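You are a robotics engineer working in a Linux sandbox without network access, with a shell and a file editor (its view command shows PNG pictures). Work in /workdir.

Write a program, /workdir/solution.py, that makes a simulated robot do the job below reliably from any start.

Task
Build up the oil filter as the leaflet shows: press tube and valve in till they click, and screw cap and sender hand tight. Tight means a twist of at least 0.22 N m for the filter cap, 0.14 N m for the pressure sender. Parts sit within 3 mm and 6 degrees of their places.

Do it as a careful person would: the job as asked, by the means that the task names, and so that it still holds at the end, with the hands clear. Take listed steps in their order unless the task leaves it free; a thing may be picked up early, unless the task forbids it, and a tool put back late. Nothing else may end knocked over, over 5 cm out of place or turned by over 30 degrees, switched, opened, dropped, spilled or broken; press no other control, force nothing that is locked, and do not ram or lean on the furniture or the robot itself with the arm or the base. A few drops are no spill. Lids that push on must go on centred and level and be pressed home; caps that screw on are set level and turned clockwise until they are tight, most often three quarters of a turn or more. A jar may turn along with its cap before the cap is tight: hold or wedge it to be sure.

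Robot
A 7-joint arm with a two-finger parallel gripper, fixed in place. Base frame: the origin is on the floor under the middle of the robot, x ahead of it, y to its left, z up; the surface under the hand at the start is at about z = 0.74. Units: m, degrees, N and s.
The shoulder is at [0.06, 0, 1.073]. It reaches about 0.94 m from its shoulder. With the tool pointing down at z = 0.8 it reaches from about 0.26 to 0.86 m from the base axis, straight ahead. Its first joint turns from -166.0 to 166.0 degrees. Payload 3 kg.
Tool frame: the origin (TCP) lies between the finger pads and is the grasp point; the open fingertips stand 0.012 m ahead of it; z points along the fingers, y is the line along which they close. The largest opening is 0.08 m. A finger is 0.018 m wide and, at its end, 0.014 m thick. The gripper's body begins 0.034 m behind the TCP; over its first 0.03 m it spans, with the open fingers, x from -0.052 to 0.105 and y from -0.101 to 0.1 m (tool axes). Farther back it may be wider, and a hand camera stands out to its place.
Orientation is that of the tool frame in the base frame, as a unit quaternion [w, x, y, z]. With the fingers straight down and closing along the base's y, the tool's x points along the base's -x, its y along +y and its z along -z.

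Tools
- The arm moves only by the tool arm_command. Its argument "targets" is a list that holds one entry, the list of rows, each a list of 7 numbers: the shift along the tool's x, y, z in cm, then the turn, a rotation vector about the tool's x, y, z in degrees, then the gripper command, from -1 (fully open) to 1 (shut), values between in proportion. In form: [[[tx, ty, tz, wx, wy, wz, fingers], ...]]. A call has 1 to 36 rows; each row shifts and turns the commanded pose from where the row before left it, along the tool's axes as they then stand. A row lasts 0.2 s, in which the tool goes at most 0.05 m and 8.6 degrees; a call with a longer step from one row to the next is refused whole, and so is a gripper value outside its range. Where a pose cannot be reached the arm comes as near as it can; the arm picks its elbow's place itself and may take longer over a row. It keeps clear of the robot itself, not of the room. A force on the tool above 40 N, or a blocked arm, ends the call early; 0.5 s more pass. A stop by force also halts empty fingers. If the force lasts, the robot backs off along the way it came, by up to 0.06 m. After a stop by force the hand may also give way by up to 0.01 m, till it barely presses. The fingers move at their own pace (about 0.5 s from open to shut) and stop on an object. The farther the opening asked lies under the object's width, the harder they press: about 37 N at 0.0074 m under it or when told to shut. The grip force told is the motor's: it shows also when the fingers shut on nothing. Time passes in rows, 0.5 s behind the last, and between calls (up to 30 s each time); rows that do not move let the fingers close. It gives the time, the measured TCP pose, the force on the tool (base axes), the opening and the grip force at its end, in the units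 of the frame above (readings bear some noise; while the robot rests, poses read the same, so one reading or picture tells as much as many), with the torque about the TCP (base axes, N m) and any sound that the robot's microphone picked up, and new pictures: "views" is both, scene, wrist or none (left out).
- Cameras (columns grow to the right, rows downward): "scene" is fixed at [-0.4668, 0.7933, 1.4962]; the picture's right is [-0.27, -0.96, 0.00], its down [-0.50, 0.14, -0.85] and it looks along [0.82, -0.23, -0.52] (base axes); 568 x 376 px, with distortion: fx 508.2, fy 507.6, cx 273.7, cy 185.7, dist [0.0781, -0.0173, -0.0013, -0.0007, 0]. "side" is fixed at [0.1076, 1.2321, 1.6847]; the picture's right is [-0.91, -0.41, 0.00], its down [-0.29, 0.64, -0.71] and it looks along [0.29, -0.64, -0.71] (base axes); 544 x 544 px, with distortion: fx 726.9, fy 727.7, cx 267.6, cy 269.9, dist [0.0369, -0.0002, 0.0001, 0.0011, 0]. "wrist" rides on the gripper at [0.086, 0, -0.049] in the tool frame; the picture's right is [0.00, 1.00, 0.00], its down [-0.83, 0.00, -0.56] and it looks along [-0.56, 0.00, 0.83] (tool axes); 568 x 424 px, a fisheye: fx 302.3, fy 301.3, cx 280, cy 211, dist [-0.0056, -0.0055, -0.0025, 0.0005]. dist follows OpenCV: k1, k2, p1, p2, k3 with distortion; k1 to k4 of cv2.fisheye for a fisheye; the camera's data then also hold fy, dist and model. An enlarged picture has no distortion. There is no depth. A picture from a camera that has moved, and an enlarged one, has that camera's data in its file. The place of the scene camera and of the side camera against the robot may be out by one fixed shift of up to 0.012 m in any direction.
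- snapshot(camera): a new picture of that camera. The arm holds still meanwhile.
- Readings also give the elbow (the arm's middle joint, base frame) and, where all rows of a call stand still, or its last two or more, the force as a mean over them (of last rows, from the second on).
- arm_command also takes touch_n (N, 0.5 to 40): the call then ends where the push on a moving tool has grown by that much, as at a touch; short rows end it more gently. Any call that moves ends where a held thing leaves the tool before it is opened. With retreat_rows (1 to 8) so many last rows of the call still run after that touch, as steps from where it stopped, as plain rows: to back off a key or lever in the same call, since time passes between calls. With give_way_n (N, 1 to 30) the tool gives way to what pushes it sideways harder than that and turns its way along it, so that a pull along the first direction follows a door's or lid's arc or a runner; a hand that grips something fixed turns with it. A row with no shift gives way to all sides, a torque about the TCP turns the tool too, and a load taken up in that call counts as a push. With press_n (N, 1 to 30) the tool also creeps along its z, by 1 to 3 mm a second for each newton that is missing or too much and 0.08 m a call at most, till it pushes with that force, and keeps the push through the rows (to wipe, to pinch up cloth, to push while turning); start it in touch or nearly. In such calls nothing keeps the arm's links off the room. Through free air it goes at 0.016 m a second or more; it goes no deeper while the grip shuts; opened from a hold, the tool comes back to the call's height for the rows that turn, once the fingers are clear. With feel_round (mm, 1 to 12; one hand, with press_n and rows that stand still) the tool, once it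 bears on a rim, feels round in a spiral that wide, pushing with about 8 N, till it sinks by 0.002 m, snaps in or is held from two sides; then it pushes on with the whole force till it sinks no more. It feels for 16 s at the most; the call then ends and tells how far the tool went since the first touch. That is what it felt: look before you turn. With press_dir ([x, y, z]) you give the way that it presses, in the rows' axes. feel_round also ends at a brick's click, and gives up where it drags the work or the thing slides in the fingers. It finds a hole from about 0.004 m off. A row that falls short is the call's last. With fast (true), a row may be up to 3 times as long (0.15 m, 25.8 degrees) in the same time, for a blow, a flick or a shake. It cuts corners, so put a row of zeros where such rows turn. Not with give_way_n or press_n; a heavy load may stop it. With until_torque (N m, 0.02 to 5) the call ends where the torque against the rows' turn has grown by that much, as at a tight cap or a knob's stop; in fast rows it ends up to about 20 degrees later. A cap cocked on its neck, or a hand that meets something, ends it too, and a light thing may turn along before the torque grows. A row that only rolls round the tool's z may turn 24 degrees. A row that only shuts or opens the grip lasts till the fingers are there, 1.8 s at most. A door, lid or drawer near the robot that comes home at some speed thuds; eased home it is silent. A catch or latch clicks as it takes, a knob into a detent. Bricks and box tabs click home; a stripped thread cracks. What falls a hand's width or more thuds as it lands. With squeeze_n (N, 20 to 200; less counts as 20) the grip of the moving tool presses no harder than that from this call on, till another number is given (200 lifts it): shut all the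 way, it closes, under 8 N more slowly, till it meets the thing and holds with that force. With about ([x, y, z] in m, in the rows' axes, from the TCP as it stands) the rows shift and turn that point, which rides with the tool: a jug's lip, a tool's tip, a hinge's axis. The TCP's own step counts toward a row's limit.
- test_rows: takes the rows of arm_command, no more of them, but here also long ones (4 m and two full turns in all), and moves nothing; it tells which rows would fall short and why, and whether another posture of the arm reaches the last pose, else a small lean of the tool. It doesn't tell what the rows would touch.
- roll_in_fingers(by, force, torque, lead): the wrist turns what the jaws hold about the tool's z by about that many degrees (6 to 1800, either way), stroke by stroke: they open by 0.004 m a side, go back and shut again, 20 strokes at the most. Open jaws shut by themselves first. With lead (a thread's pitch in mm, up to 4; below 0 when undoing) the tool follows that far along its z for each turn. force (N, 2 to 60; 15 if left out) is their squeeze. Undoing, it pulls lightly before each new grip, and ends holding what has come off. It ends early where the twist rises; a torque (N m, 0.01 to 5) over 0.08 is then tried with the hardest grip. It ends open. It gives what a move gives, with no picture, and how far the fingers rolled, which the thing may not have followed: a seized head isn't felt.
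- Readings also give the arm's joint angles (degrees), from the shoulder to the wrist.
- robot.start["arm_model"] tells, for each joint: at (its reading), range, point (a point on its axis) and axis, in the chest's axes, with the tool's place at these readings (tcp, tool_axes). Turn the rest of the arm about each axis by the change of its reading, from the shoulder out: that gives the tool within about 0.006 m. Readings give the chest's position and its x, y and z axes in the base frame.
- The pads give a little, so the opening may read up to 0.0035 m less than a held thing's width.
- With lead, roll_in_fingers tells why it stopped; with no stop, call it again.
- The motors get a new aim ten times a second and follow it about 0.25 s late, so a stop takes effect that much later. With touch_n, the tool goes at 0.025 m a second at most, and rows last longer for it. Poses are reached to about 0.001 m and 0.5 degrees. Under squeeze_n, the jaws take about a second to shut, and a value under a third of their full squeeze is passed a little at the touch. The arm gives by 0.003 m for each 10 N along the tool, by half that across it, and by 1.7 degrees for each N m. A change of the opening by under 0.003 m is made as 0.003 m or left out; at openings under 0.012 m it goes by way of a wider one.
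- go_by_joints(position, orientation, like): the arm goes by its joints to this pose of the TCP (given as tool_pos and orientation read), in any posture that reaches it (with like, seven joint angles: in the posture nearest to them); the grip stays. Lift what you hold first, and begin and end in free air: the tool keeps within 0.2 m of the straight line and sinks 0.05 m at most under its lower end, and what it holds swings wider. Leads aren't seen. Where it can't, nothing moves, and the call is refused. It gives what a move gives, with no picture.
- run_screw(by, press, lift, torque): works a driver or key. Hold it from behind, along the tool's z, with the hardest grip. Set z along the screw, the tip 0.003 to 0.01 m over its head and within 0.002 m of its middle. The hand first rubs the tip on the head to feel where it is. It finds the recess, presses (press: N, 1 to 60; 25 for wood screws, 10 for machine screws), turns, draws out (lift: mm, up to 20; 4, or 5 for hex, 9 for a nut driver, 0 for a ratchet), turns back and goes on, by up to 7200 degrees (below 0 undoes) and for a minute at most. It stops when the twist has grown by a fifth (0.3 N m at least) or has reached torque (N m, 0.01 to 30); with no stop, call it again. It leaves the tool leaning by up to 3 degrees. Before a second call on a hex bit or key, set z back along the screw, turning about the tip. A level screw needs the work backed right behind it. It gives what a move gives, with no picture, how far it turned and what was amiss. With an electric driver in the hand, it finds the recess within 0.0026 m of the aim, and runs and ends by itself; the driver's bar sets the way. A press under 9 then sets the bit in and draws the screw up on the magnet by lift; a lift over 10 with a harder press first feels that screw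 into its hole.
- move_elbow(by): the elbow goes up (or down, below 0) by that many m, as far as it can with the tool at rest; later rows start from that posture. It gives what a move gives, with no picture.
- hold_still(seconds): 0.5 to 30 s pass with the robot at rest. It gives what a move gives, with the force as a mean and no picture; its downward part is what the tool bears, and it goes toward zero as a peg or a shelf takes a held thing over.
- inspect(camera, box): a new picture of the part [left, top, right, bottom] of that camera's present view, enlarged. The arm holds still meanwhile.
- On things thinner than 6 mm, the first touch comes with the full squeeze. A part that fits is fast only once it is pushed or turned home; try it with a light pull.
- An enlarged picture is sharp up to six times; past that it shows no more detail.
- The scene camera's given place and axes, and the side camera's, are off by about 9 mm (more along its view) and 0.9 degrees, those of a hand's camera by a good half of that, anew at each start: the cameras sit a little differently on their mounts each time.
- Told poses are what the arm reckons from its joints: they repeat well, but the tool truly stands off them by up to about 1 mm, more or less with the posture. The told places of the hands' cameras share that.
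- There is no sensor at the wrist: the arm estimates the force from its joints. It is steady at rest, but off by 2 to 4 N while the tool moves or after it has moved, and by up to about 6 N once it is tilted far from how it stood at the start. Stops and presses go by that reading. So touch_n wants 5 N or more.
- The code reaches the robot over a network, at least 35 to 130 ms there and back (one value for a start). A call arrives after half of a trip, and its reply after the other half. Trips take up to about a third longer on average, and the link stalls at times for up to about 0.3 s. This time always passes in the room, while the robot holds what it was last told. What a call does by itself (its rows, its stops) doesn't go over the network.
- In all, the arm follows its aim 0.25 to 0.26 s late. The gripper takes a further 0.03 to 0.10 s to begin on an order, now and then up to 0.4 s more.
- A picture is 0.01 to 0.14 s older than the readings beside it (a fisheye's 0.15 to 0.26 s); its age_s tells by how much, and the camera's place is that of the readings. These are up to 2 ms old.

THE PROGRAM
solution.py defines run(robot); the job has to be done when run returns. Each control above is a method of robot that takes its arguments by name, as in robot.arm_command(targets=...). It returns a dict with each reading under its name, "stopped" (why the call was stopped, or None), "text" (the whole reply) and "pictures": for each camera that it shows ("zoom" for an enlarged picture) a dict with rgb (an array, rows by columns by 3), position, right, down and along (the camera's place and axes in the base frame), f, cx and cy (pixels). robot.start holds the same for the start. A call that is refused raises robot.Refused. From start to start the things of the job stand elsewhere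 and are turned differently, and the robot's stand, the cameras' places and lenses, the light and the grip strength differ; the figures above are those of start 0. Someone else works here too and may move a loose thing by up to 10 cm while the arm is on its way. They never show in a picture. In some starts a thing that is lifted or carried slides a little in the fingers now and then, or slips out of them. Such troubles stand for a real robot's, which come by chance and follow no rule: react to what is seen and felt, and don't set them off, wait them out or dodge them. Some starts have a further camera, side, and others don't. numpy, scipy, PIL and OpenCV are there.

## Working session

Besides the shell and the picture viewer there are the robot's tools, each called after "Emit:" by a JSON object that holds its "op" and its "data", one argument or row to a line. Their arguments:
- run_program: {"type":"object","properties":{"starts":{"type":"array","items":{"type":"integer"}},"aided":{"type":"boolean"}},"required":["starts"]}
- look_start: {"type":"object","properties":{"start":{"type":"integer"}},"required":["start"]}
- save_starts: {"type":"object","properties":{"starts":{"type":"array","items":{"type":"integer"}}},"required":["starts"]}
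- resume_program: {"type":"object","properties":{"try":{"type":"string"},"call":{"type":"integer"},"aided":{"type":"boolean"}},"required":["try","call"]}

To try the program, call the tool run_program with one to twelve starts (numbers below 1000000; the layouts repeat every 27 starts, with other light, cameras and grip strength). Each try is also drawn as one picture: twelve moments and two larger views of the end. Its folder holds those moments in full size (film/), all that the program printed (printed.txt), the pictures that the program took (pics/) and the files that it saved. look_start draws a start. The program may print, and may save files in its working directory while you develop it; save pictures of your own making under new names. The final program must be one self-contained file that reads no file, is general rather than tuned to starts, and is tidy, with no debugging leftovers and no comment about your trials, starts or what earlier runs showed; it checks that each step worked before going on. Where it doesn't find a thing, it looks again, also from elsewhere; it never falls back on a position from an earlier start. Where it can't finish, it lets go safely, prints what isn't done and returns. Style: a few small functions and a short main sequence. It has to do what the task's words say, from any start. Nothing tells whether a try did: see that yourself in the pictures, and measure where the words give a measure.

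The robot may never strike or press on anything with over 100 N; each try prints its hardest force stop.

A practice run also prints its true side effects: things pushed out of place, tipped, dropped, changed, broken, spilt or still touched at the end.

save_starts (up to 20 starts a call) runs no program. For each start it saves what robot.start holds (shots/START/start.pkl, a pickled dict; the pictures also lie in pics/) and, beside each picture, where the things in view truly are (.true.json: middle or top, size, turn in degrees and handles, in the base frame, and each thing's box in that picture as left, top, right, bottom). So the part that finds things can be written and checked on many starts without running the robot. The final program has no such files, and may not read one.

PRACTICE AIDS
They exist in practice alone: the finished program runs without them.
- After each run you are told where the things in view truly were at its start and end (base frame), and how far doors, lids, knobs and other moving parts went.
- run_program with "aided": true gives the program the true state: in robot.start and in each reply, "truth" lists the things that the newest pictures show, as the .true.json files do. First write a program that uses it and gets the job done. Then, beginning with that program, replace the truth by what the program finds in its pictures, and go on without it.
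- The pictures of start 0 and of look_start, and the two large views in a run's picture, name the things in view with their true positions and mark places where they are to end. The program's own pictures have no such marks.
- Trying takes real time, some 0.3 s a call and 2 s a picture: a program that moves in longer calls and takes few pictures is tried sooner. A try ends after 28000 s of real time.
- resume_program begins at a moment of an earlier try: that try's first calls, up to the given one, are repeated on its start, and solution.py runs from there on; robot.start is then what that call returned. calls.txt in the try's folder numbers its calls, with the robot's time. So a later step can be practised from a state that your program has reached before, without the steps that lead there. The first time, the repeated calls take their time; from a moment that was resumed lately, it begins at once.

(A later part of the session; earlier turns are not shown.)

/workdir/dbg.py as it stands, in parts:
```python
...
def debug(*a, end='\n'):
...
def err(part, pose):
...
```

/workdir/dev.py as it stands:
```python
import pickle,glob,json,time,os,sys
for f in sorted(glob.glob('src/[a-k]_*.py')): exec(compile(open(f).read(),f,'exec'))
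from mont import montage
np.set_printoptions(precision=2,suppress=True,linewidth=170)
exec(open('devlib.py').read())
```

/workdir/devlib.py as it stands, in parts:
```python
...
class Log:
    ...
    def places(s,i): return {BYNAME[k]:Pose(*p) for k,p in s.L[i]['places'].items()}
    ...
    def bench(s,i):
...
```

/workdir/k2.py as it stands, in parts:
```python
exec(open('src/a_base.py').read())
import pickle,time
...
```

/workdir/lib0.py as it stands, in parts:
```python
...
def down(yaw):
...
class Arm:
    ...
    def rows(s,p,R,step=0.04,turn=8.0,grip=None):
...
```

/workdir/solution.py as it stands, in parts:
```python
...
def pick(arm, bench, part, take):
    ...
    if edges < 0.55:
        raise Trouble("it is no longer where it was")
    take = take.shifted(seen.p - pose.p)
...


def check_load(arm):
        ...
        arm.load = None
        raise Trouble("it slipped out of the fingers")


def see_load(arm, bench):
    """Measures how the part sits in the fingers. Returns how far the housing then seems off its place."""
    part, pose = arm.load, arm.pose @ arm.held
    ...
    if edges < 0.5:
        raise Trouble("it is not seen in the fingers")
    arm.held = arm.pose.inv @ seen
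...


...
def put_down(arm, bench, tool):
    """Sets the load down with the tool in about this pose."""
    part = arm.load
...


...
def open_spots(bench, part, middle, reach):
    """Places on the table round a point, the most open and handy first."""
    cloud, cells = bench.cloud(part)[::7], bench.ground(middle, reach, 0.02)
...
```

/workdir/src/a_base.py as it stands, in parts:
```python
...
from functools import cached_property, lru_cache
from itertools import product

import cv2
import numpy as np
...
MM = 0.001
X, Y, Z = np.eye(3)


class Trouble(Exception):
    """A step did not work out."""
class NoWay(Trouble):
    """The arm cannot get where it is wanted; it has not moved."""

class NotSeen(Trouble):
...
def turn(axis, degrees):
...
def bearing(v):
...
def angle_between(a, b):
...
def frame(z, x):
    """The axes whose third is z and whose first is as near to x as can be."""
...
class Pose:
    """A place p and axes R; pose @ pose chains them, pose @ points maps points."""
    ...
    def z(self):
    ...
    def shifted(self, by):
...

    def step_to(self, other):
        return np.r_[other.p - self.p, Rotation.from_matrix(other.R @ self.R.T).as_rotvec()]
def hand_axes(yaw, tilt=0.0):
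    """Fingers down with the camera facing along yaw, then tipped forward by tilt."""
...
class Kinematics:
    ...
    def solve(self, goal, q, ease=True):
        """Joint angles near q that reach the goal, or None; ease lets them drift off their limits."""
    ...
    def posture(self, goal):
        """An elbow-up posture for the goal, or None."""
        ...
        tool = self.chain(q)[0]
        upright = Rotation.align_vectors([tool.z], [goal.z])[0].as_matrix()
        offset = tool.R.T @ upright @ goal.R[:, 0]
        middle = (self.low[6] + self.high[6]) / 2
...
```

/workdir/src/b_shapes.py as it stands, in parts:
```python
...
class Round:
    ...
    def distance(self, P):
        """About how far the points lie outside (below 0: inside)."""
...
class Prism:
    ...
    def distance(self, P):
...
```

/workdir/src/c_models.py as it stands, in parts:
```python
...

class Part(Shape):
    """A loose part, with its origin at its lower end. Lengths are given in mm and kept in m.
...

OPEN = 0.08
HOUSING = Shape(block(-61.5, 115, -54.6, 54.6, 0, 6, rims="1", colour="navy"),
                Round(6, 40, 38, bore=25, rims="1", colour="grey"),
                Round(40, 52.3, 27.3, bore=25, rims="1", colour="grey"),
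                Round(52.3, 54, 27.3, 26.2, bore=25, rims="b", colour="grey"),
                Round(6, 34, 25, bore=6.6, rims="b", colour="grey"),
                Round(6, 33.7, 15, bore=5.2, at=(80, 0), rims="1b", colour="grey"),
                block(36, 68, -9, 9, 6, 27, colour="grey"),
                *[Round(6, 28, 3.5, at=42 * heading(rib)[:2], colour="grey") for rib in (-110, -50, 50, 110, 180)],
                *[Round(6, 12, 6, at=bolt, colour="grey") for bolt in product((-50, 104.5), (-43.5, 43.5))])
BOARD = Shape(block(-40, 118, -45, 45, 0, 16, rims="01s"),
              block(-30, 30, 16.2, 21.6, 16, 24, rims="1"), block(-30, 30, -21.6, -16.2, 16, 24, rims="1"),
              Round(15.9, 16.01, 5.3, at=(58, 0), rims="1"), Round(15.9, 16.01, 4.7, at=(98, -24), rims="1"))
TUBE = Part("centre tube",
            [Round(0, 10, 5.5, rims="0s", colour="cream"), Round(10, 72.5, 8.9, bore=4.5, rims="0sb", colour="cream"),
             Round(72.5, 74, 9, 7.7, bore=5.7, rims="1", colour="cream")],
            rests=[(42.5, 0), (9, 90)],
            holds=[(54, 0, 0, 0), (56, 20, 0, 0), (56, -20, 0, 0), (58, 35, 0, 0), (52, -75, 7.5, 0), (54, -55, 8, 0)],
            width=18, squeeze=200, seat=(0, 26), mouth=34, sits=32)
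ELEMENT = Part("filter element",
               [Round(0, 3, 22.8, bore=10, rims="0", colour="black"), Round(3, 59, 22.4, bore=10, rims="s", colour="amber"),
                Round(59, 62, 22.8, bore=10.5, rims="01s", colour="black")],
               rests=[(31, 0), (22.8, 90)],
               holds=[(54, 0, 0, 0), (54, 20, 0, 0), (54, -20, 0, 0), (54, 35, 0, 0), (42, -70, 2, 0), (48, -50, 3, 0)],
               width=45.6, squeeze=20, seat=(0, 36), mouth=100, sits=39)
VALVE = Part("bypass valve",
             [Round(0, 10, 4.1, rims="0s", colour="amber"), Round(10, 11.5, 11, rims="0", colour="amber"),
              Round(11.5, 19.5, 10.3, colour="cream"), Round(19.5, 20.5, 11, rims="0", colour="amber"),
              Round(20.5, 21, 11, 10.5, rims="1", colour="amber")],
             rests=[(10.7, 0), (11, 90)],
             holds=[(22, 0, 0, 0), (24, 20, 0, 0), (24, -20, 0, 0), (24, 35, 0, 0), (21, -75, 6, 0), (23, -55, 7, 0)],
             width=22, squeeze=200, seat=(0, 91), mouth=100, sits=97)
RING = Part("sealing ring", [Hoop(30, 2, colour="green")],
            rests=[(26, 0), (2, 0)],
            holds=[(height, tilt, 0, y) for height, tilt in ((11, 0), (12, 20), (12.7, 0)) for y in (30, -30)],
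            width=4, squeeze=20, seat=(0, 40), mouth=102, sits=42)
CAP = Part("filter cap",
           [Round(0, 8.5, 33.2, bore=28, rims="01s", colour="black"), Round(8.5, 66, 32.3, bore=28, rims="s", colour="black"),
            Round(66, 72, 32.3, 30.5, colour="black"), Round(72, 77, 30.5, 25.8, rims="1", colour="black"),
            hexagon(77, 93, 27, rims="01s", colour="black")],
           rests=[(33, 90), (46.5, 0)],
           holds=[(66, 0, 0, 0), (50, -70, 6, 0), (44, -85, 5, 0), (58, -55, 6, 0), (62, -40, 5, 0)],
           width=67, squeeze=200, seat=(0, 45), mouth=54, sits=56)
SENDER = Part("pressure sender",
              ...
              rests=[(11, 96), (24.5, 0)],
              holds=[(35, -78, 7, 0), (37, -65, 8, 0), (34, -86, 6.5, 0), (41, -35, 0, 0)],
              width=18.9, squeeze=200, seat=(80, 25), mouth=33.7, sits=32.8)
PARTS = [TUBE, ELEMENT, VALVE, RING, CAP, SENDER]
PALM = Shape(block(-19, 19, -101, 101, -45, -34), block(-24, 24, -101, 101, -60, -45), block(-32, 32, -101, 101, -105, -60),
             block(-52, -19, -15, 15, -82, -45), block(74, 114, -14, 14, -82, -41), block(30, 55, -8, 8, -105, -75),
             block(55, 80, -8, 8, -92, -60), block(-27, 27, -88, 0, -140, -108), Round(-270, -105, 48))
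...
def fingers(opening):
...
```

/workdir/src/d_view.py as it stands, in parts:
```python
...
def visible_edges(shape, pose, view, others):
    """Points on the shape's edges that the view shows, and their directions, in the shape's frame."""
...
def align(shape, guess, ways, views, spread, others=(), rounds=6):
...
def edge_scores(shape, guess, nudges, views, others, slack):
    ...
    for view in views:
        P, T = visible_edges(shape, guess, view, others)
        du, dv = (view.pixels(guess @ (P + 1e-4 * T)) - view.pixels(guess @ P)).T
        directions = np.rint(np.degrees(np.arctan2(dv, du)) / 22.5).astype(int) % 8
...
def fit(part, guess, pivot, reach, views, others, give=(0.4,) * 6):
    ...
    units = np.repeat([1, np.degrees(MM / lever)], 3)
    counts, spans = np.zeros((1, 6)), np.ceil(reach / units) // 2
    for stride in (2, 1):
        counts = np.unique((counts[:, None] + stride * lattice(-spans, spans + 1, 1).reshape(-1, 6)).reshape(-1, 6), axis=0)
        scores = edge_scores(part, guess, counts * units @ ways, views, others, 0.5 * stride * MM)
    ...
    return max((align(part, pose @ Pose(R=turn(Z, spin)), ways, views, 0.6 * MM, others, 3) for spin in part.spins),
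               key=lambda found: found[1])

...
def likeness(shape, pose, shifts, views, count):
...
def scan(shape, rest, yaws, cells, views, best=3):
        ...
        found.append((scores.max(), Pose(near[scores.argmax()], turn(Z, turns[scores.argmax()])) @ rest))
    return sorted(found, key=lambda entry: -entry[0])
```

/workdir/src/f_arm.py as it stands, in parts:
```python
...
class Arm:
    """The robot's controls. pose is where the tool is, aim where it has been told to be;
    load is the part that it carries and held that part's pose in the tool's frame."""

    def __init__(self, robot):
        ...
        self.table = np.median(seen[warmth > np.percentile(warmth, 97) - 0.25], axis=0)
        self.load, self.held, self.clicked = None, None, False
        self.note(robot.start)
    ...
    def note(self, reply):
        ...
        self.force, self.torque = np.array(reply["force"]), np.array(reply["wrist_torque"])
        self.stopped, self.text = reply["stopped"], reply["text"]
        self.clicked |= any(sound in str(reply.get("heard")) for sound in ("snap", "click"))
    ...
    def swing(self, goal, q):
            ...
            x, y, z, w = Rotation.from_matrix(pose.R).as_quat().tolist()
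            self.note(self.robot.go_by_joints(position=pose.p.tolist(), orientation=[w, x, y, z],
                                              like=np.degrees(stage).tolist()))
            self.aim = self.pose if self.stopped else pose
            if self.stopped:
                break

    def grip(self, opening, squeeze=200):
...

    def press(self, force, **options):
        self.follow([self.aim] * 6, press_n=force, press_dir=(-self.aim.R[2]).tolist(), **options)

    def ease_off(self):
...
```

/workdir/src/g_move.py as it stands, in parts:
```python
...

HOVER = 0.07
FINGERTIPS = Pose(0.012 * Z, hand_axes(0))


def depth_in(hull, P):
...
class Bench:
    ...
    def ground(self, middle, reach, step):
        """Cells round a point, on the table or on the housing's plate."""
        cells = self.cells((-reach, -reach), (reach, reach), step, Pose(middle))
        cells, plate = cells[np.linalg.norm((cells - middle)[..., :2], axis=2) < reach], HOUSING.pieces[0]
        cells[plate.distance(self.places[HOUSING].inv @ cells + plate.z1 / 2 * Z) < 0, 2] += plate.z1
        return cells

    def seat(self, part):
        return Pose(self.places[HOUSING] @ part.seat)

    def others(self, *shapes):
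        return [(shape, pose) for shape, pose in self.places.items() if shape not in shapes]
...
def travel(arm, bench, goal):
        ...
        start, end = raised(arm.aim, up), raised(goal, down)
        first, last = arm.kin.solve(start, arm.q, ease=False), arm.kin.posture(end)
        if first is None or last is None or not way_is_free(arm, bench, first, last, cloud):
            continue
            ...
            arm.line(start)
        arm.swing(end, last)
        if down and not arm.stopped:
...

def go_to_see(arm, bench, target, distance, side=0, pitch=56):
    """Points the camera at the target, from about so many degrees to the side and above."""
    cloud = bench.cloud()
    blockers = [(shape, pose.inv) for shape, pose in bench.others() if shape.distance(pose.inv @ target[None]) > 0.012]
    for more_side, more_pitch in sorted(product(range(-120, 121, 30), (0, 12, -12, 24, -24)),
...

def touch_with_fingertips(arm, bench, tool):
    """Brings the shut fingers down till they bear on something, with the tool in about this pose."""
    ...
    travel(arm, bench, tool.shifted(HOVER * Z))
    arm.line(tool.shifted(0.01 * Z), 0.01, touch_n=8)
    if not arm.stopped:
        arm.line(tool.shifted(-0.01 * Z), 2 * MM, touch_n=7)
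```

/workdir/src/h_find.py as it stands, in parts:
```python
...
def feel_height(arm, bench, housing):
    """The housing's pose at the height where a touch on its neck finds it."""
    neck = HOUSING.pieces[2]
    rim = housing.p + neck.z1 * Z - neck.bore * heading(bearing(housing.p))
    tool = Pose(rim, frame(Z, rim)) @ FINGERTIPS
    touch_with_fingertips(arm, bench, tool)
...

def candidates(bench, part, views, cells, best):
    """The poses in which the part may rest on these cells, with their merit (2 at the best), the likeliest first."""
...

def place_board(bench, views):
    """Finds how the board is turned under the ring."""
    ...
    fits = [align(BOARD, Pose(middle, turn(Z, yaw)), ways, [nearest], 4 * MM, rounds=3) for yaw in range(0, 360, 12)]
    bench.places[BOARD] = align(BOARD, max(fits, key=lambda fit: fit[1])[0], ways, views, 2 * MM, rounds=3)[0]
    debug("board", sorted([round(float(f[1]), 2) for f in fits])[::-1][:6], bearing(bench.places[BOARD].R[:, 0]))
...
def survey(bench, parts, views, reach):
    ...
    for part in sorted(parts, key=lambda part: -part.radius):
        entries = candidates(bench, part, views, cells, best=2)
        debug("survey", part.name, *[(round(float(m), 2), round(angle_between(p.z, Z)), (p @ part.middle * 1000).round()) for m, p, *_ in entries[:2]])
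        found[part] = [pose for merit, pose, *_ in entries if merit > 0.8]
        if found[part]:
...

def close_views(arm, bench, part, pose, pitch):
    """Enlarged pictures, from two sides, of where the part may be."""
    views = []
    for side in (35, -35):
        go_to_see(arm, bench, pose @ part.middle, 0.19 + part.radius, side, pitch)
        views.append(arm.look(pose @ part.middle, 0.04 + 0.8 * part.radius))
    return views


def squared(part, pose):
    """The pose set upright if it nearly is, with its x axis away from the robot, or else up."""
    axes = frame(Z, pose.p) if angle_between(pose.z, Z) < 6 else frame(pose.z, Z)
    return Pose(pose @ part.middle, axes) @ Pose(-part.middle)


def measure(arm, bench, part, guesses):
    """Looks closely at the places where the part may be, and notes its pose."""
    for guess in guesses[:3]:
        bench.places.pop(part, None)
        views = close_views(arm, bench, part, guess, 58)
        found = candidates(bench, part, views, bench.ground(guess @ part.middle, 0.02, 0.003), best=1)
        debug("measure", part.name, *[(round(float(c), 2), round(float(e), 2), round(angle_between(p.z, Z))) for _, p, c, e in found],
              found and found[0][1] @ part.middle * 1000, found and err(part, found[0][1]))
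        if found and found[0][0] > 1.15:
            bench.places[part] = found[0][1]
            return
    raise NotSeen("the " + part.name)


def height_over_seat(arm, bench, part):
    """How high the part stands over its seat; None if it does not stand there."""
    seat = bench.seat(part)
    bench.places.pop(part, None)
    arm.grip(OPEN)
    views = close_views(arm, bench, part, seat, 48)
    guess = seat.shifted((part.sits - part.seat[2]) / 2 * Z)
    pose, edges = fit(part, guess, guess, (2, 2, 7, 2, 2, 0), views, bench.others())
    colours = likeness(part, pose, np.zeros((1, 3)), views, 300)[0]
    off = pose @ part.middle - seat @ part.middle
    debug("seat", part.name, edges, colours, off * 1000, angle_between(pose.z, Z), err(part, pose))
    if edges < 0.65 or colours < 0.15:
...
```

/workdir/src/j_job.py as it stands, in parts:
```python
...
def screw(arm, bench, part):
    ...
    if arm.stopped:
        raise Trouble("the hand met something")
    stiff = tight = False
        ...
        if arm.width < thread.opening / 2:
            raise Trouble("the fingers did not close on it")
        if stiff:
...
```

```bash
cd /workdir && cp -r src src_037 && python - <<'E'
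def sub(p,a,b,n=1):
    s=open(p).read(); assert s.count(a)>=1,(p,a); assert n==0 or s.count(a)==n,(p,a,s.count(a)); open(p,'w').write(s.replace(a,b))
# base
sub('src/a_base.py','''    """The arm cannot get where it is wanted; it has not moved."""''','''    """The arm cannot get where it is wanted."""''')
sub('src/a_base.py','''    def step_to(self, other):''','''    def aimed(self, z):
        """Turned the shortest way till its third axis is z."""
        return Pose(self.p, Rotation.align_vectors([z], [self.z])[0].as_matrix() @ self.R)

    def step_to(self, other):''')
sub('src/a_base.py','''        upright = Rotation.align_vectors([tool.z], [goal.z])[0].as_matrix()
        offset = tool.R.T @ upright @ goal.R[:, 0]''','''        offset = tool.R.T @ goal.aimed(tool.z).R[:, 0]''')
# models
s=open('src/c_models.py').read()
a=s.index('class Part(Shape):'); b=s.index('OPEN = 0.08')
s=s[:a]+'''OPEN = 0.08


class Hold(Pose):
    """The tool's pose on a part, with the part's width between the pads and the opening to come with."""

    def __init__(self, part, pose):
        super().__init__(pose.p, pose.R)
        across = pose.inv @ part.skin - 2 * MM * Z
        self.width = np.ptp(across[(np.abs(across) < [9 * MM, OPEN / 2, 10 * MM]).all(1), 1])
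        self.opening = min(OPEN, 1.1 * self.width + 7 * MM)


class Part(Shape):
    """A loose part, with its origin at its lower end. Lengths are given in mm and kept in m.

    rests: the ways it may lie, as the height of its middle and the tilt of its axis, on its side first;
    holds: the ways to hold it for putting it in, as the grip's height on it, the hand's tilt and the grip's x and y;
    seat: where it belongs, as x and z on the housing;
    mouth: how high its lower end is where it begins to go on or in, and sits: how high at the most once it has.
    """

    def __init__(self, name, pieces, rests, holds, seat, mouth, sits, squeeze=200):
        super().__init__(*pieces)
        self.name, self.squeeze = name, squeeze
        self.rests = [Pose(height * MM * Z, turn(Y, tilt)) @ Pose(-self.middle) for height, tilt in rests]
        self.holds = [Hold(self, Pose(np.array([x, y, height]) * MM, hand_axes(0, tilt))) for height, tilt, x, y in holds]
        self.seat, self.mouth, self.sits = np.array([seat[0], 0, seat[1]]) * MM, mouth * MM, sits * MM
        self.spins = range(0, 60, 10) if any(isinstance(piece, Prism) for piece in pieces) else [0]

    @cached_property
    def spare_holds(self):
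        """Holds across it or from end to end that serve only to move it aside."""
        tilts = sorted(np.arange(-180, 1, 22.5), key=lambda tilt: abs(tilt + 90))
        grips = [Pose(self.middle * share, hand_axes(0, tilt) @ turn(Z, side))
                 for share, tilt, side in product((1.4, 1), tilts, (0, 180))]
        if 4 * self.middle[2] < 1.7 * OPEN:
            grips += [Pose(self.middle, hand_axes(0, -90) @ turn(Z, side)) for side in (90, -90)]
        poses = [grip @ Pose(-back * MM * Z) for back in (5, 8.5) for grip in grips]
        return [Hold(self, pose) for pose in poses if PALM.distance(pose.inv @ self.skin).min() > 2 * MM]


'''+s[b+len('OPEN = 0.08\n'):]
s=s.replace('if 4 * self.middle[2] < 1.7 * OPEN:','if 2 * self.middle[2] < OPEN - 0.012:')
s=s.replace('rests=[(42.5, 0), (9, 90)]','rests=[(9, 90), (42.5, 0)]').replace('width=18, squeeze=200, ','')
s=s.replace('rests=[(31, 0), (22.8, 90)]','rests=[(22.8, 90), (31, 0)]').replace('width=45.6, squeeze=20, seat=(0, 36), mouth=100, sits=39','seat=(0, 36), mouth=100, sits=39, squeeze=20')
s=s.replace('rests=[(10.7, 0), (11, 90)]','rests=[(11, 90), (10.7, 0), (9.9, 50), (10.5, 180)]').replace('width=22, squeeze=200, ','')
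s=s.replace('''holds=[(22, 0, 0, 0), (24, 20, 0, 0), (24, -20, 0, 0), (24, 35, 0, 0), (21, -75, 6, 0), (23, -55, 7, 0)],''','''holds=[(22, 0, 0, 0), (24, 20, 0, 0), (24, -20, 0, 0), (24, 35, 0, 0), (23, -40, 3, 0), (21, -75, 6, 0),
                    (22.5, -55, 5, 0), (23, -55, 7, 0), (25, 0, 0, 0)],''')
s=s.replace('rests=[(26, 0), (2, 0)]','rests=[(2, 0), (26, 0)]').replace('width=4, squeeze=20, seat=(0, 40), mouth=102, sits=42','seat=(0, 40), mouth=102, sits=42, squeeze=20')
s=s.replace('width=67, squeeze=200, ','').replace('width=18.9, squeeze=200, ','')
s=s.replace('holds=[(35, -78, 7, 0), (37, -65, 8, 0), (34, -86, 6.5, 0), (41, -35, 0, 0)]','holds=[(37.5, -78, 7.5, 0), (39.5, -65, 8.5, 0), (36.5, -86, 7, 0), (41, -35, 0, 0)]')
open('src/c_models.py','w').write(s)
# view
sub('src/d_view.py','''        P, T = visible_edges(shape, guess, view, others)
        du, dv''','''        P, T = (rows[::len(rows) // 150 + 1] for rows in visible_edges(shape, guess, view, others))
        du, dv''')
sub('src/d_view.py','''    counts, spans = np.zeros((1, 6)), np.ceil(reach / units) // 2
    for stride in (2, 1):
''','''    strides = (2, 1) if np.prod(reach / units + 1) < 4000 else (4, 2, 1)
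    counts, spans = np.zeros((1, 6)), np.ceil(reach / units) // strides[0]
    for stride in strides:
''')
# arm
sub('src/f_arm.py','''            self.note(self.robot.go_by_joints(position=pose.p.tolist(), orientation=[w, x, y, z],
                                              like=np.degrees(stage).tolist()))
''','''            try:
                self.note(self.robot.go_by_joints(position=pose.p.tolist(), orientation=[w, x, y, z],
                                                  like=np.degrees(stage).tolist()))
            except self.robot.Refused as refusal:
                raise NoWay(f"the arm cannot swing there: {refusal}") from refusal
''')
sub('src/f_arm.py','''        self.stopped, self.text = reply["stopped"], reply["text"]''','''        self.stopped = reply["stopped"]''')
E
cat > /tmp/z.py <<'E'
exec(open('dev.py').read())
for p in PARTS:
    print(p.name,[round(h.width*1e3,1) for h in p.holds], (len(p.spare_holds),sorted({round(h.width*1e3) for h in p.spare_holds})) if p is not RING else '')
E
python /tmp/z.py; cat exp_common.py exp_run.sh | head -60
```

```text
centre tube [np.float64(17.6), np.float64(17.6), np.float64(17.6), np.float64(17.6), np.float64(17.6), np.float64(17.6)] (60, [18])
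filter element [np.float64(45.6), np.float64(45.6), np.float64(45.6), np.float64(45.6), np.float64(44.8), np.float64(45.4)] (56, [45, 46, 62])
bypass valve [np.float64(22.0), np.float64(22.0), np.float64(22.0), np.float64(22.0), np.float64(22.0), np.float64(22.0), np.float64(22.0), np.float64(22.0), np.float64(22.0)] (76, [21, 22])
sealing ring [np.float64(5.3), np.float64(5.1), np.float64(5.2), np.float64(4.5), np.float64(5.3), np.float64(5.1)] 
filter cap [np.float64(64.6), np.float64(64.5), np.float64(64.5), np.float64(64.5), np.float64(64.6)] (28, [65])
pressure sender [np.float64(18.9), np.float64(18.9), np.float64(18.9), np.float64(18.9)] (76, [19, 21, 22, 23, 24, 28, 49])
import pickle
np.set_printoptions(precision=4,suppress=True,linewidth=170)
LOG=[]
def keep(tag,v):
    LOG.append(dict(tag=tag,cam=v.lens,p=v.tool.p,w=v.width)); pickle.dump(LOG,open('log.pkl','wb')); return v
def say(a,tag):
    extra=[l for l in a.text.split('\n') if not l.startswith(('t:','tool_pos','orient','force:','wrist_t','width','grasp_f','joint','elbow','chest'))]
    t=[l for l in a.text.split('\n') if l.startswith(('t:','grasp_f'))]
    print(tag,t,'p',a.pose.p,'F',a.force,'T',a.torque,'w',a.width,'|',a.stopped,extra)
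def go(a,goal):
    q=a.kin.posture(goal); a.swing(goal,q)
def side(a,P,half,cam='side'):
    c=a.robot.start['pictures'][cam] if 'pictures' in a.robot.start and cam in a.robot.start['pictures'] else SIDE[cam]
    C=Pose(c['position'],np.column_stack([c['right'],c['down'],c['along']])); s=C.inv@np.array(P)
    u,v=s[:2]/s[2]*c['f']+[c['cx'],c['cy']]; h=half*c['f']/s[2]
    a.robot.inspect(camera=cam,box=[int(u-h),int(v-h),int(u+h),int(v+h)])
SIDE={'scene':{"position": [-0.4668, 0.7933, 1.4962], "right": [-0.2709, -0.9626, 0.0], "down": [-0.5038, 0.1418, -0.8521], "along": [0.8203, -0.2308, -0.5233], "f": 508.2, "cx": 273.7, "cy": 185.7},'side':{"position": [0.1076, 1.2321, 1.6847], "right": [-0.9105, -0.4135, 0.0], "down": [-0.2924, 0.6439, -0.707], "along": [0.2924, -0.6438, -0.7072], "f": 726.9, "cx": 267.6, "cy": 269.9}}
H0=Pose([0.44139,0.49112,0.73955],turn(Z,-44.44))
M0=CAMERA.nudged(np.array([-4.38,-3.92,1.86,-3.41,4.92,-7.43])*MM)
def viewpose(target,dist,yaw,pitch):
    R=hand_axes(yaw,55.8-pitch); c=Pose((0,0,0),R)@CAMERA
    return Pose(np.array(target)-c.z*dist-c.p,R)
KIN0={'arm_model':{'at': [77.58, -14.65, 2.47, 129.91, 0.71, 64.74, 79.66], 'range': [[-164.0, 164.0], [-99.0, 99.0], [-164.0, 164.0], [6.0, 174.0], [-164.0, 164.0], [-33.0, 179.0], [-209.0, 119.0]], 'point': [[0.06, 0.0, 0.0], [0.06, 0.0, 0.0], [0.0428, -0.078, 0.3057], [0.0565, 0.0006, 0.3266], [0.1241, 0.377, 0.2372], [0.1241, 0.377, 0.2372], [0.1398, 0.4636, 0.1302]], 'axis': [[0.0, 0.0, 1.0], [-0.9766, 0.215, 0.0], [-0.0544, -0.247, 0.9675], [-0.9847, 0.1742, -0.0109], [0.1621, 0.8896, -0.427], [-0.9838, 0.1794, 0.0004], [-0.0004, -0.0003, -1.0]], 'tcp': [0.1398, 0.4636, 0.0302], 'tool_axes': [[-1.0, -0.0001, 0.0004], [-0.0001, 1.0, -0.0003], [-0.0004, -0.0003, -1.0]]},'chest position':[-0.0002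, 0.0001, 1.0729]}
def resumed(robot,opening):
    print('start keys',list(robot.start), list(robot.start.get('pictures',{})))
    if 'arm_model' not in robot.start: robot.start['arm_model']=KIN0['arm_model']
    if 'wrist' not in robot.start.get('pictures',{}):
        r=robot.snapshot(camera='wrist'); robot.start.setdefault('pictures',{})['wrist']=r['pictures']['wrist']
    a=Arm(robot); a.mount=M0; a.opening=opening; return a
def truth(a,name):
    r=a.robot.snapshot(camera='side')
    for t in r['truth']:
        if t['name']==name: print('   TRUTH',t); return t
def press(a,top,R):
    a.grip(0); a.line(Pose(top+0.017*Z,R),0.01); say(a,'above')
    a.shift(-0.012*Z,0.002,touch_n=7); say(a,'touch')
    for n in (12,16,19,22,24,26,28,30):
        a.send([np.zeros(6)]*5,press_n=n); say(a,'press %d'%n)
        if 'heard' in a.text: break
    a.shift(0.04*Z,0.005); say(a,'up')
def say(a,tag):
    extra=[l.replace('mean force','mf')[:70] for l in a.text.split('\n') if not l.startswith(('t:','tool_pos','orient','force:','wrist_t','width','grasp_f','joint','elbow','chest','stopped','stops so','mean'))]
    g=[l.split(' ')[1] for l in a.text.split('\n') if l.startswith(('t:','grasp_f'))]
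    print(tag,'t/g',*g,'p',a.pose.p,'F',a.force,'T',a.torque,'w',a.width,'|',(a.stopped or '')[:70],*extra)
def unload(a):
    for k in range(4):
        if a.force[2]<2.5: break
        a.shift(a.force[2]*0.0005*Z,0.003); say(a,' unload')
def pressin(a):
    for n in (10,16,19,22,24,26,28,30):
        a.send([np.zeros(6)]*5,press_n=n); say(a,'press %d'%n)
        if 'heard' in a.text: break
    unload(a)
def need(ok):
    if not ok: raise SystemExit('stop')
# usage: exp_run.sh file  -> solution.py whose main is replaced by the file's
cat src/[a-z]_*.py dbg.py $1 > solution.py
```

```bash
cd /workdir && python - <<'E'
def sub(p,a,b,n=1):
    s=open(p).read(); assert s.count(a)>=1,(p,a); assert n==0 or s.count(a)==n,(p,a,s.count(a)); open(p,'w').write(s.replace(a,b))
g='src/g_move.py'
sub(g,'''HOVER = 0.07
FINGERTIPS = Pose(0.012 * Z, hand_axes(0))
''','''HOVER = 0.07
''')
sub(g,'''        """Cells round a point, on the table or on the housing's plate."""
        cells = self.cells((-reach, -reach), (reach, reach), step, Pose(middle))
        cells, plate = cells[np.linalg.norm((cells - middle)[..., :2], axis=2) < reach], HOUSING.pieces[0]
        cells[plate.distance(self.places[HOUSING].inv @ cells + plate.z1 / 2 * Z) < 0, 2] += plate.z1
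        return cells
''','''        """Cells round a point, on the table or on the housing's plate."""
        cells = self.cells((-reach, -reach), (reach, reach), step, Pose(middle))
        cells = cells[np.linalg.norm((cells - middle)[..., :2], axis=2) < reach]
        cells[self.under(HOUSING, cells), 2] += HOUSING.pieces[0].z1
        return cells

    def under(self, shape, cells):
        """Which of the table's cells the shape's base covers."""
        return shape.pieces[0].distance(self.places[shape].inv @ cells + 3 * MM * Z) < 0
''')
sub(g,'''def go_to_see(arm, bench, target, distance, side=0, pitch=56):
    """Points the camera at the target, from about so many degrees to the side and above."""
    cloud = bench.cloud()
    blockers = [(shape, pose.inv) for shape, pose in bench.others() if shape.distance(pose.inv @ target[None]) > 0.012]''','''def go_to_see(arm, bench, target, distance, side=0, pitch=56, subject=None):
    """Points the camera at the target, from about so many degrees to the side and above, where nothing
    but the subject hides it."""
    cloud = bench.cloud()
    blockers = [(shape, pose.inv) for shape, pose in bench.others(subject)
                if shape.distance(pose.inv @ target[None]) > 0.012]''')
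sub(g,'''def touch_with_fingertips(''','''def fingertips(tilt=0, x=0):
    """The pose of a hand whose shut fingers touch the origin, x mm off the middle of their ends."""
    return Pose(R=hand_axes(0, tilt)) @ Pose(np.array([-x, 0, -12.2]) * MM)


def touch_with_fingertips(''')
h='src/h_find.py'
sub(h,'''    neck = HOUSING.pieces[2]
''','''    neck = HOUSING.pieces[3]
''')
sub(h,'@ FINGERTIPS','@ fingertips()')
s=open(h).read()
a=s.index('def candidates('); b=s.index('def place_board(')
s=s[:a]+'''def settled(part, pose, rest):
    """The pose at the height and tilt of the rest, if it nearly has them."""
    axis, rise = turn(Z, bearing(pose.z) - bearing(rest.z)) @ rest.z, (rest @ part.middle - pose @ part.middle)[2]
    if abs(rise) > 3 * MM or angle_between(axis, pose.z) > 3.5:
        return pose
    return (pose @ Pose(part.middle)).aimed(axis).shifted(rise * Z) @ Pose(-part.middle)


def candidates(bench, part, views, cells, close):
    """The poses in which the part may rest on these cells, with their merit (2 at the best), the likeliest first.
    In close views all its rests can be told apart, and it may lean."""
    found, others = [], bench.others(part)
    if BOARD in bench.places:
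        cells = np.vstack([cells, cells[bench.under(BOARD, cells)] + BOARD.pieces[0].z1 * Z])
    guesses = [entry for rest in part.rests[:None if close else 2]
               for yaws in ([[0]] if abs(rest.z[2]) > 0.9 else [range(0, 180, 15), range(180, 360, 15)])
               for entry in scan(part, rest, yaws, cells, views, 1 if close else 2)]
    for colours, guess in guesses:
        sunk = [other.distance(place.inv @ guess @ part.skin) < -1.5 * MM for other, place in others if other != BOARD]
        if colours > max(0.15, 0.5 * max(score for score, _ in guesses)) and np.any(sunk, axis=0).mean() < 0.15:
            angles = (8 * close, 8 * close, 0) if abs(guess.z[2]) > 0.9 else (0, 14 * close, 4)
            pivot = Pose(guess @ part.middle, turn(Z, bearing(guess.z)))
            pose, edges = fit(part, guess, pivot, (3, 3, 1 + 3 * close, *angles), views, others, (1, 1, 0.4, 0.4, 0.4, 1))
            debug("  cand", part.name, colours, edges, angle_between(pose.z, Z), angle_between(guess.z, Z)) if close else 0
            found.append((colours + edges, settled(part, pose, guess)))
    return sorted(found, key=lambda entry: -entry[0])


'''+s[b:]
s=s.replace('candidates(bench, part, views, cells, best=2)','candidates(bench, part, views, cells, close=False)')
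s=s.replace('for m, p, *_ in entries[:2]','for m, p in entries[:2]').replace('for merit, pose, *_ in entries','for merit, pose in entries')
a=s.index('def close_views(')
s=s[:a]+'''def close_views(arm, bench, part, pose, pitch):
    """Enlarged pictures, from two sides, of where the part may be."""
    views = []
    for side in (35, -35):
        go_to_see(arm, bench, pose @ part.middle, 0.19 + part.radius, side, pitch, part)
        views.append(arm.look(pose @ part.middle, 0.04 + 0.8 * part.radius))
    return views


def squared(part, pose):
    """The pose set on end if it nearly is, with its x axis away from the robot, or else up."""
    axes = frame(np.sign(pose.z[2]) * Z, pose.p) if abs(pose.z[2]) > 0.995 else frame(pose.z, Z)
    return Pose(pose @ part.middle, axes) @ Pose(-part.middle)


def measure(arm, bench, part, guesses):
    """Looks closely at the places where the part may be, and notes its pose."""
    for guess in guesses[:3]:
        views = close_views(arm, bench, part, guess, 58)
        found = candidates(bench, part, views, bench.ground(guess @ part.middle, 0.02, 0.003), close=True)
        debug("measure", part.name, *[(round(float(m), 2), round(angle_between(p.z, Z))) for m, p in found[:3]],
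              found and found[0][1] @ part.middle * 1000, found and err(part, found[0][1]))
        if found and found[0][0] > 1.15:
            bench.places[part] = found[0][1]
            return
    raise NotSeen("the " + part.name)


def see_on_seat(arm, bench, part):
    """The part's pose against its seat; None if it is not seen there."""
    seat = bench.seat(part)
    arm.grip(OPEN)
    views = close_views(arm, bench, part, seat, 48)
    guess = seat.shifted((part.sits - part.seat[2]) / 2 * Z)
    for reach in ((2, 2, 7, 2, 2, 0), (5, 5, 12, 14, 14, 0)):
        pose, edges = fit(part, guess, Pose(guess @ part.middle), reach, views, bench.others(part))
        colours = likeness(part, pose, np.zeros((1, 3)), views, 300)[0]
        debug("seat", part.name, edges, colours, (pose @ part.middle - seat @ part.middle) * 1000, angle_between(pose.z, Z), err(part, pose))
        if edges > (0.6 if part is not RING else 0.7) and colours > 0.15:
            bench.places[part] = pose
            return seat.inv @ pose
    bench.places.pop(part, None)
    return None
'''
open(h,'w').write(s)
E
cat > src/i_carry.py <<'E'


# ---------------------------------------------------------------- taking and carrying the parts

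def easiest(arm, bench, pose, hold, opening, cloud, most=180):
    """The most comfortable tool pose with this hold on a round thing in this pose, turned round it by so many
    degrees at the most: its comfort, and the pose."""
    best = (0.0, None)
    for spin in sorted(range(-most, most + 1, 10), key=abs):
        tool, cost = pose @ Pose(R=turn(Z, spin)) @ hold, abs(spin) / 1000
        if tool.z[2] < 0.1 and best[0] < 1 - cost:
            best = max(best, (comfort(arm, bench, tool, opening, cloud) * (1 - cost), tool), key=first)
    return best


def plan(arm, bench, part, holds, target):
    """The best way to take the part and have it at the target: its comfort, the hold, and the tool's poses
    here and there."""
    best, pose, cloud = (0.0, None, None, None), squared(part, bench.places[part]), bench.cloud(part)
    for hold, liking in zip(holds, np.linspace(1, 0.8, len(holds))):
        if best[0] < 0.9 * liking:
            ease, take = easiest(arm, bench, pose, hold, hold.opening, cloud)
            if ease * liking > best[0]:
                ease_there, give = easiest(arm, bench, squared(part, target), hold, hold.opening, cloud)
                best = max(best, (min(ease, ease_there) * liking, hold, take, give), key=first)
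    return best


def pick(arm, bench, part, hold, take):
    """Takes the part in this hold, with the tool in this pose, and lifts it."""
    pose = bench.places[part]
    arm.grip(OPEN)
    travel(arm, bench, take.shifted(HOVER * Z))
    view = arm.look(pose @ part.middle, 0.025 + 0.8 * part.radius)
    seen, edges = fit(part, pose, Pose(pose.p), (3, 3, 0, 0, 0, 0), [view], bench.others(part), (1, 1, 0, 0, 0, 0))
    debug("hover", edges, (seen.p - pose.p) * 1000, err(part, seen))
    if edges < 0.45:
        raise Trouble("it is no longer where it was")
    take, bench.places[part] = take.shifted(seen.p - pose.p), seen
    arm.grip(hold.opening)
    descend(arm, take)
    if arm.pose.p[2] > take.p[2] + 3 * MM:
        raise Trouble("the hand met something")
    arm.grip(0, 20)
    debug("grip", arm.width, hold.width, (arm.pose.p - take.p) * 1000, arm.force)
    if abs(arm.width - hold.width) > 2.5 * MM + 0.08 * hold.width:
        raise Trouble("the fingers did not close on it")
    arm.load, arm.hold, arm.held = part, hold, arm.pose.inv @ seen
    arm.grip(0, part.squeeze)
    arm.shift(HOVER * Z, 0.015)
    check_load(arm)


def check_load(arm):
    if arm.width < arm.hold.width / 2:
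        arm.load = None
        raise Trouble("it slipped out of the fingers")


def see_load(arm, bench):
    """Measures how the part sits in the fingers. Returns how far the housing then seems off its place."""
    part, pose, found = arm.load, arm.pose @ arm.held, []
    check_load(arm)
    view = arm.look(pose @ (part.middle / 2), 0.035 + 0.8 * part.radius)
    for swing in (0, 20, -20, 40, -40):
        guess = arm.pose @ Pose(R=turn(Y, swing)) @ arm.held
        seen, edges = fit(part, guess, arm.pose, (12, 0, 12, 0, 10, 0), [view], bench.others(part))
        found.append((edges - abs(swing) / 500, seen))
        if found[0][0] > 0.8:
            break
    edges, seen = max(found, key=first)
    housing = bench.places[HOUSING]
    there, shown = align(HOUSING, housing, ANY_WAY[:2] / 10, [view], MM, [(part, seen), *bench.others(part, HOUSING)], 4)
    step = pose.step_to(seen).reshape(2, 3) @ arm.pose.R
    debug("load", edges, np.array([f[0] for f in found]), "tool mm", step[0] * 1000, "deg", angle_between(pose.z, seen.z), "housing", shown, (there.p - housing.p)[:2] * 1000, err(part, seen))
    if edges < 0.5:
        raise Trouble("it is not seen in the fingers")
    arm.held = arm.pose.inv @ seen
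    return (there.p - housing.p) * (shown > 0.6)


def release(arm, opening):
    arm.ease_off()
    arm.load = None
    arm.grip(min(OPEN, opening))


def put_down(arm, bench, tool):
    """Sets the load down with the tool in about this pose."""
    part = arm.load
    travel(arm, bench, tool.shifted(HOVER * Z))
    check_load(arm)
    descend(arm, tool.shifted(-MM * Z))
    bench.places[part] = arm.pose @ arm.held
    release(arm, arm.hold.opening)
    arm.shift(HOVER * Z, 0.015)


# ---------------------------------------------------------------- freeing parts that are hemmed in

def hemmed_in(arm, bench, part, pose):
    """Whether the part will be hard to take in this pose, once those before it are in."""
    earlier = PARTS[:PARTS.index(part)]
    cloud = np.vstack([bench.cloud(part, *earlier), *[bench.seat(other) @ other.skin for other in earlier]])
    return all(easiest(arm, bench, squared(part, pose), hold, hold.opening, cloud)[0] < 0.25 for hold in part.holds)


def open_spots(bench, part, middle, reach):
    """Places on the table round a point, the most open and handy first."""
    cloud, cells = bench.cloud(part)[::7], bench.ground(middle, reach, 0.02)
    room = np.linalg.norm(cells[:, None, :2] - cloud[cloud[:, 2] > bench.height + 0.004, :2], axis=2).min(1)
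    room = np.minimum(room, depth_in(bench.bounds, cells)).clip(0, 0.13)
    return cells[np.argsort(0.2 * np.abs(np.linalg.norm(cells[:, :2], axis=1) - 0.58) - room)]


def carry_aside(arm, bench, part):
    """Sets the part down in the open, upright or on its side, if the hand can get at it; whether it could."""
    pose, cloud = squared(part, bench.places[part]), bench.cloud(part)
    holds = [hold for hold in part.holds + part.spare_holds if easiest(arm, bench, pose, hold, hold.opening, cloud)[0] > 0.15]
    debug("aside", part.name, len(holds))
    spots = open_spots(bench, part, bench.places[HOUSING].p, 0.26)[:30:10] if holds else []
    for spot, yaw in product(spots, (180, 120, -120)):
        target = Pose(spot, turn(Z, bearing(spot) + yaw)) @ (Pose() if pose.z[2] > 0.9 else part.rests[0])
        ease, hold, take, give = plan(arm, bench, part, holds, target)
        debug("aside", part.name, spot, yaw, ease, hold and (hold.p * 1000, hold.z, hold.width))
        if ease > 0.1 and not hemmed_in(arm, bench, part, target):
            pick(arm, bench, part, hold, take)
            put_down(arm, bench, give)
            return True
    return False


def drag_aside(arm, bench, part):
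    """Draws the part towards the open under the tips of the shut fingers, if they can get at it; whether they could."""
    pose, cloud = bench.places[part], bench.cloud(part)
    skin = pose @ part.skin
    top = skin[skin[:, 2] > skin[:, 2].max() - 1.5 * MM].mean(0)
    cloud = cloud[np.linalg.norm(cloud - top, axis=1) < 0.4]
    tall = cloud[(cloud[:, 2] > skin[:, 2].min() + 3 * MM) & (np.linalg.norm(cloud - top, axis=1) < 0.2)]
    for spot in open_spots(bench, part, top, 0.1)[:40]:
        steps = np.linspace(0, 1, 21)[:, None] * (spot - top) * [1, 1, 0]
        gaps = np.array([part.distance(pose.inv @ (tall - step)).min(initial=4 * MM) for step in steps])
        if (gaps < np.maximum.accumulate(gaps) - MM).any():
            continue
        passed = np.vstack([cloud - step for step in steps[::4]])
        for tips in (fingertips(), fingertips(30, 8)):
            ease, tool = easiest(arm, bench, Pose(top, frame(Z, top)), tips, 0, passed)
            debug("drag", part.name, ease, steps[-1])
            if ease > 0.1:
                touch_with_fingertips(arm, bench, tool)
                arm.shift(steps[-1], 4 * MM, press_n=6, press_dir=arm.down())
                arm.shift(HOVER * Z, 0.015)
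                return True
    return False


def make_room(arm, bench, found):
    """Moves aside a part that is hemmed in, or else one beside it; whether anything was moved."""
    movable = {part: bench.places[part] for part in found if part is not RING and bench.moves[part] < 4}
    stuck = [part for part, pose in movable.items() if hemmed_in(arm, bench, part, pose)]
    beside = [part for part, pose in movable.items() if part not in stuck
              and any(np.linalg.norm(pose.p - movable[other].p) < 0.04 + part.radius + other.radius for other in stuck)]
    for move, part in [*product([carry_aside], stuck + beside), *product([drag_aside], stuck)]:
        with suppress(NotSeen):
            bench.moves[part] += move is carry_aside
            measure(arm, bench, part, found[part])
            if move(arm, bench, part):
                return True
    return False
E
python - <<'E'
def sub(p,a,b,n=1):
    s=open(p).read(); assert s.count(a)>=1,(p,a); assert n==0 or s.count(a)==n,(p,a,s.count(a)); open(p,'w').write(s.replace(a,b))
import os; os.chdir('/workdir')
sub('src/a_base.py','from itertools import product\n','from itertools import product\nfrom operator import itemgetter\n')
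sub('src/a_base.py','X, Y, Z = np.eye(3)\n','X, Y, Z = np.eye(3)\nfirst = itemgetter(0)\n')
sub('src/g_move.py','''        first, last = arm.kin.solve(start, arm.q, ease=False), arm.kin.posture(end)
        if first is None or last is None or not way_is_free(arm, bench, first, last, cloud):''','''        here, there = arm.kin.solve(start, arm.q, ease=False), arm.kin.posture(end)
        if here is None or there is None or not way_is_free(arm, bench, here, there, cloud):''')
sub('src/g_move.py','arm.swing(end, last)','arm.swing(end, there)')
sub('src/g_move.py','''def fingertips(''','''def descend(arm, tool):
    """Comes down to this pose, slowly towards the end, or else to a light touch."""
    arm.line(tool.shifted(0.012 * Z), 0.01, touch_n=8)
    if not arm.stopped:
        arm.line(tool, 2.5 * MM, touch_n=7)
    if arm.stopped:
        arm.ease_off()


def fingertips(''')
sub('src/g_move.py','''    arm.line(tool.shifted(0.01 * Z), 0.01, touch_n=8)
    if not arm.stopped:
        arm.line(tool.shifted(-0.01 * Z), 2 * MM, touch_n=7)
''','''    arm.line(tool.shifted(0.01 * Z), 0.01, touch_n=8)
    if not arm.stopped:
        arm.line(tool.shifted(-0.01 * Z), 2 * MM, touch_n=7)
''')
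sub('src/f_arm.py','''    def press(self, force, **options):
        self.follow([self.aim] * 6, press_n=force, press_dir=(-self.aim.R[2]).tolist(), **options)
''','''    def press(self, force, along=(0, 0, 0), **options):
        """Presses down with this force, while sliding along."""
        steps = np.linspace(np.zeros(3), along, int(np.linalg.norm(along) / (4 * MM)) + 6)
        self.follow([self.aim.shifted(step) for step in steps], press_n=force, press_dir=(-self.aim.R[2]).tolist(), **options)
''')
sub('src/f_arm.py','''    load is the part that it carries and held that part's pose in the tool's frame."""''','''    load is the part that it carries, hold how that was taken, and held its pose in the tool's frame."""''')
sub('src/f_arm.py','self.load, self.held, self.clicked = None, None, False','self.load, self.hold, self.held, self.clicked = None, None, None, False')
sub('src/i_carry.py','arm.shift(steps[-1], 4 * MM, press_n=6, press_dir=arm.down())','arm.press(6, steps[-1])')
sub('src/d_view.py','key=lambda found: found[1])','key=itemgetter(1))')
sub('src/d_view.py','sorted(found, key=lambda entry: -entry[0])','sorted(found, key=first, reverse=True)')
sub('src/h_find.py','sorted(found, key=lambda entry: -entry[0])','sorted(found, key=first, reverse=True)')
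sub('src/h_find.py','key=lambda fit: fit[1]','key=itemgetter(1)')
E
```

```text
(no output)
```

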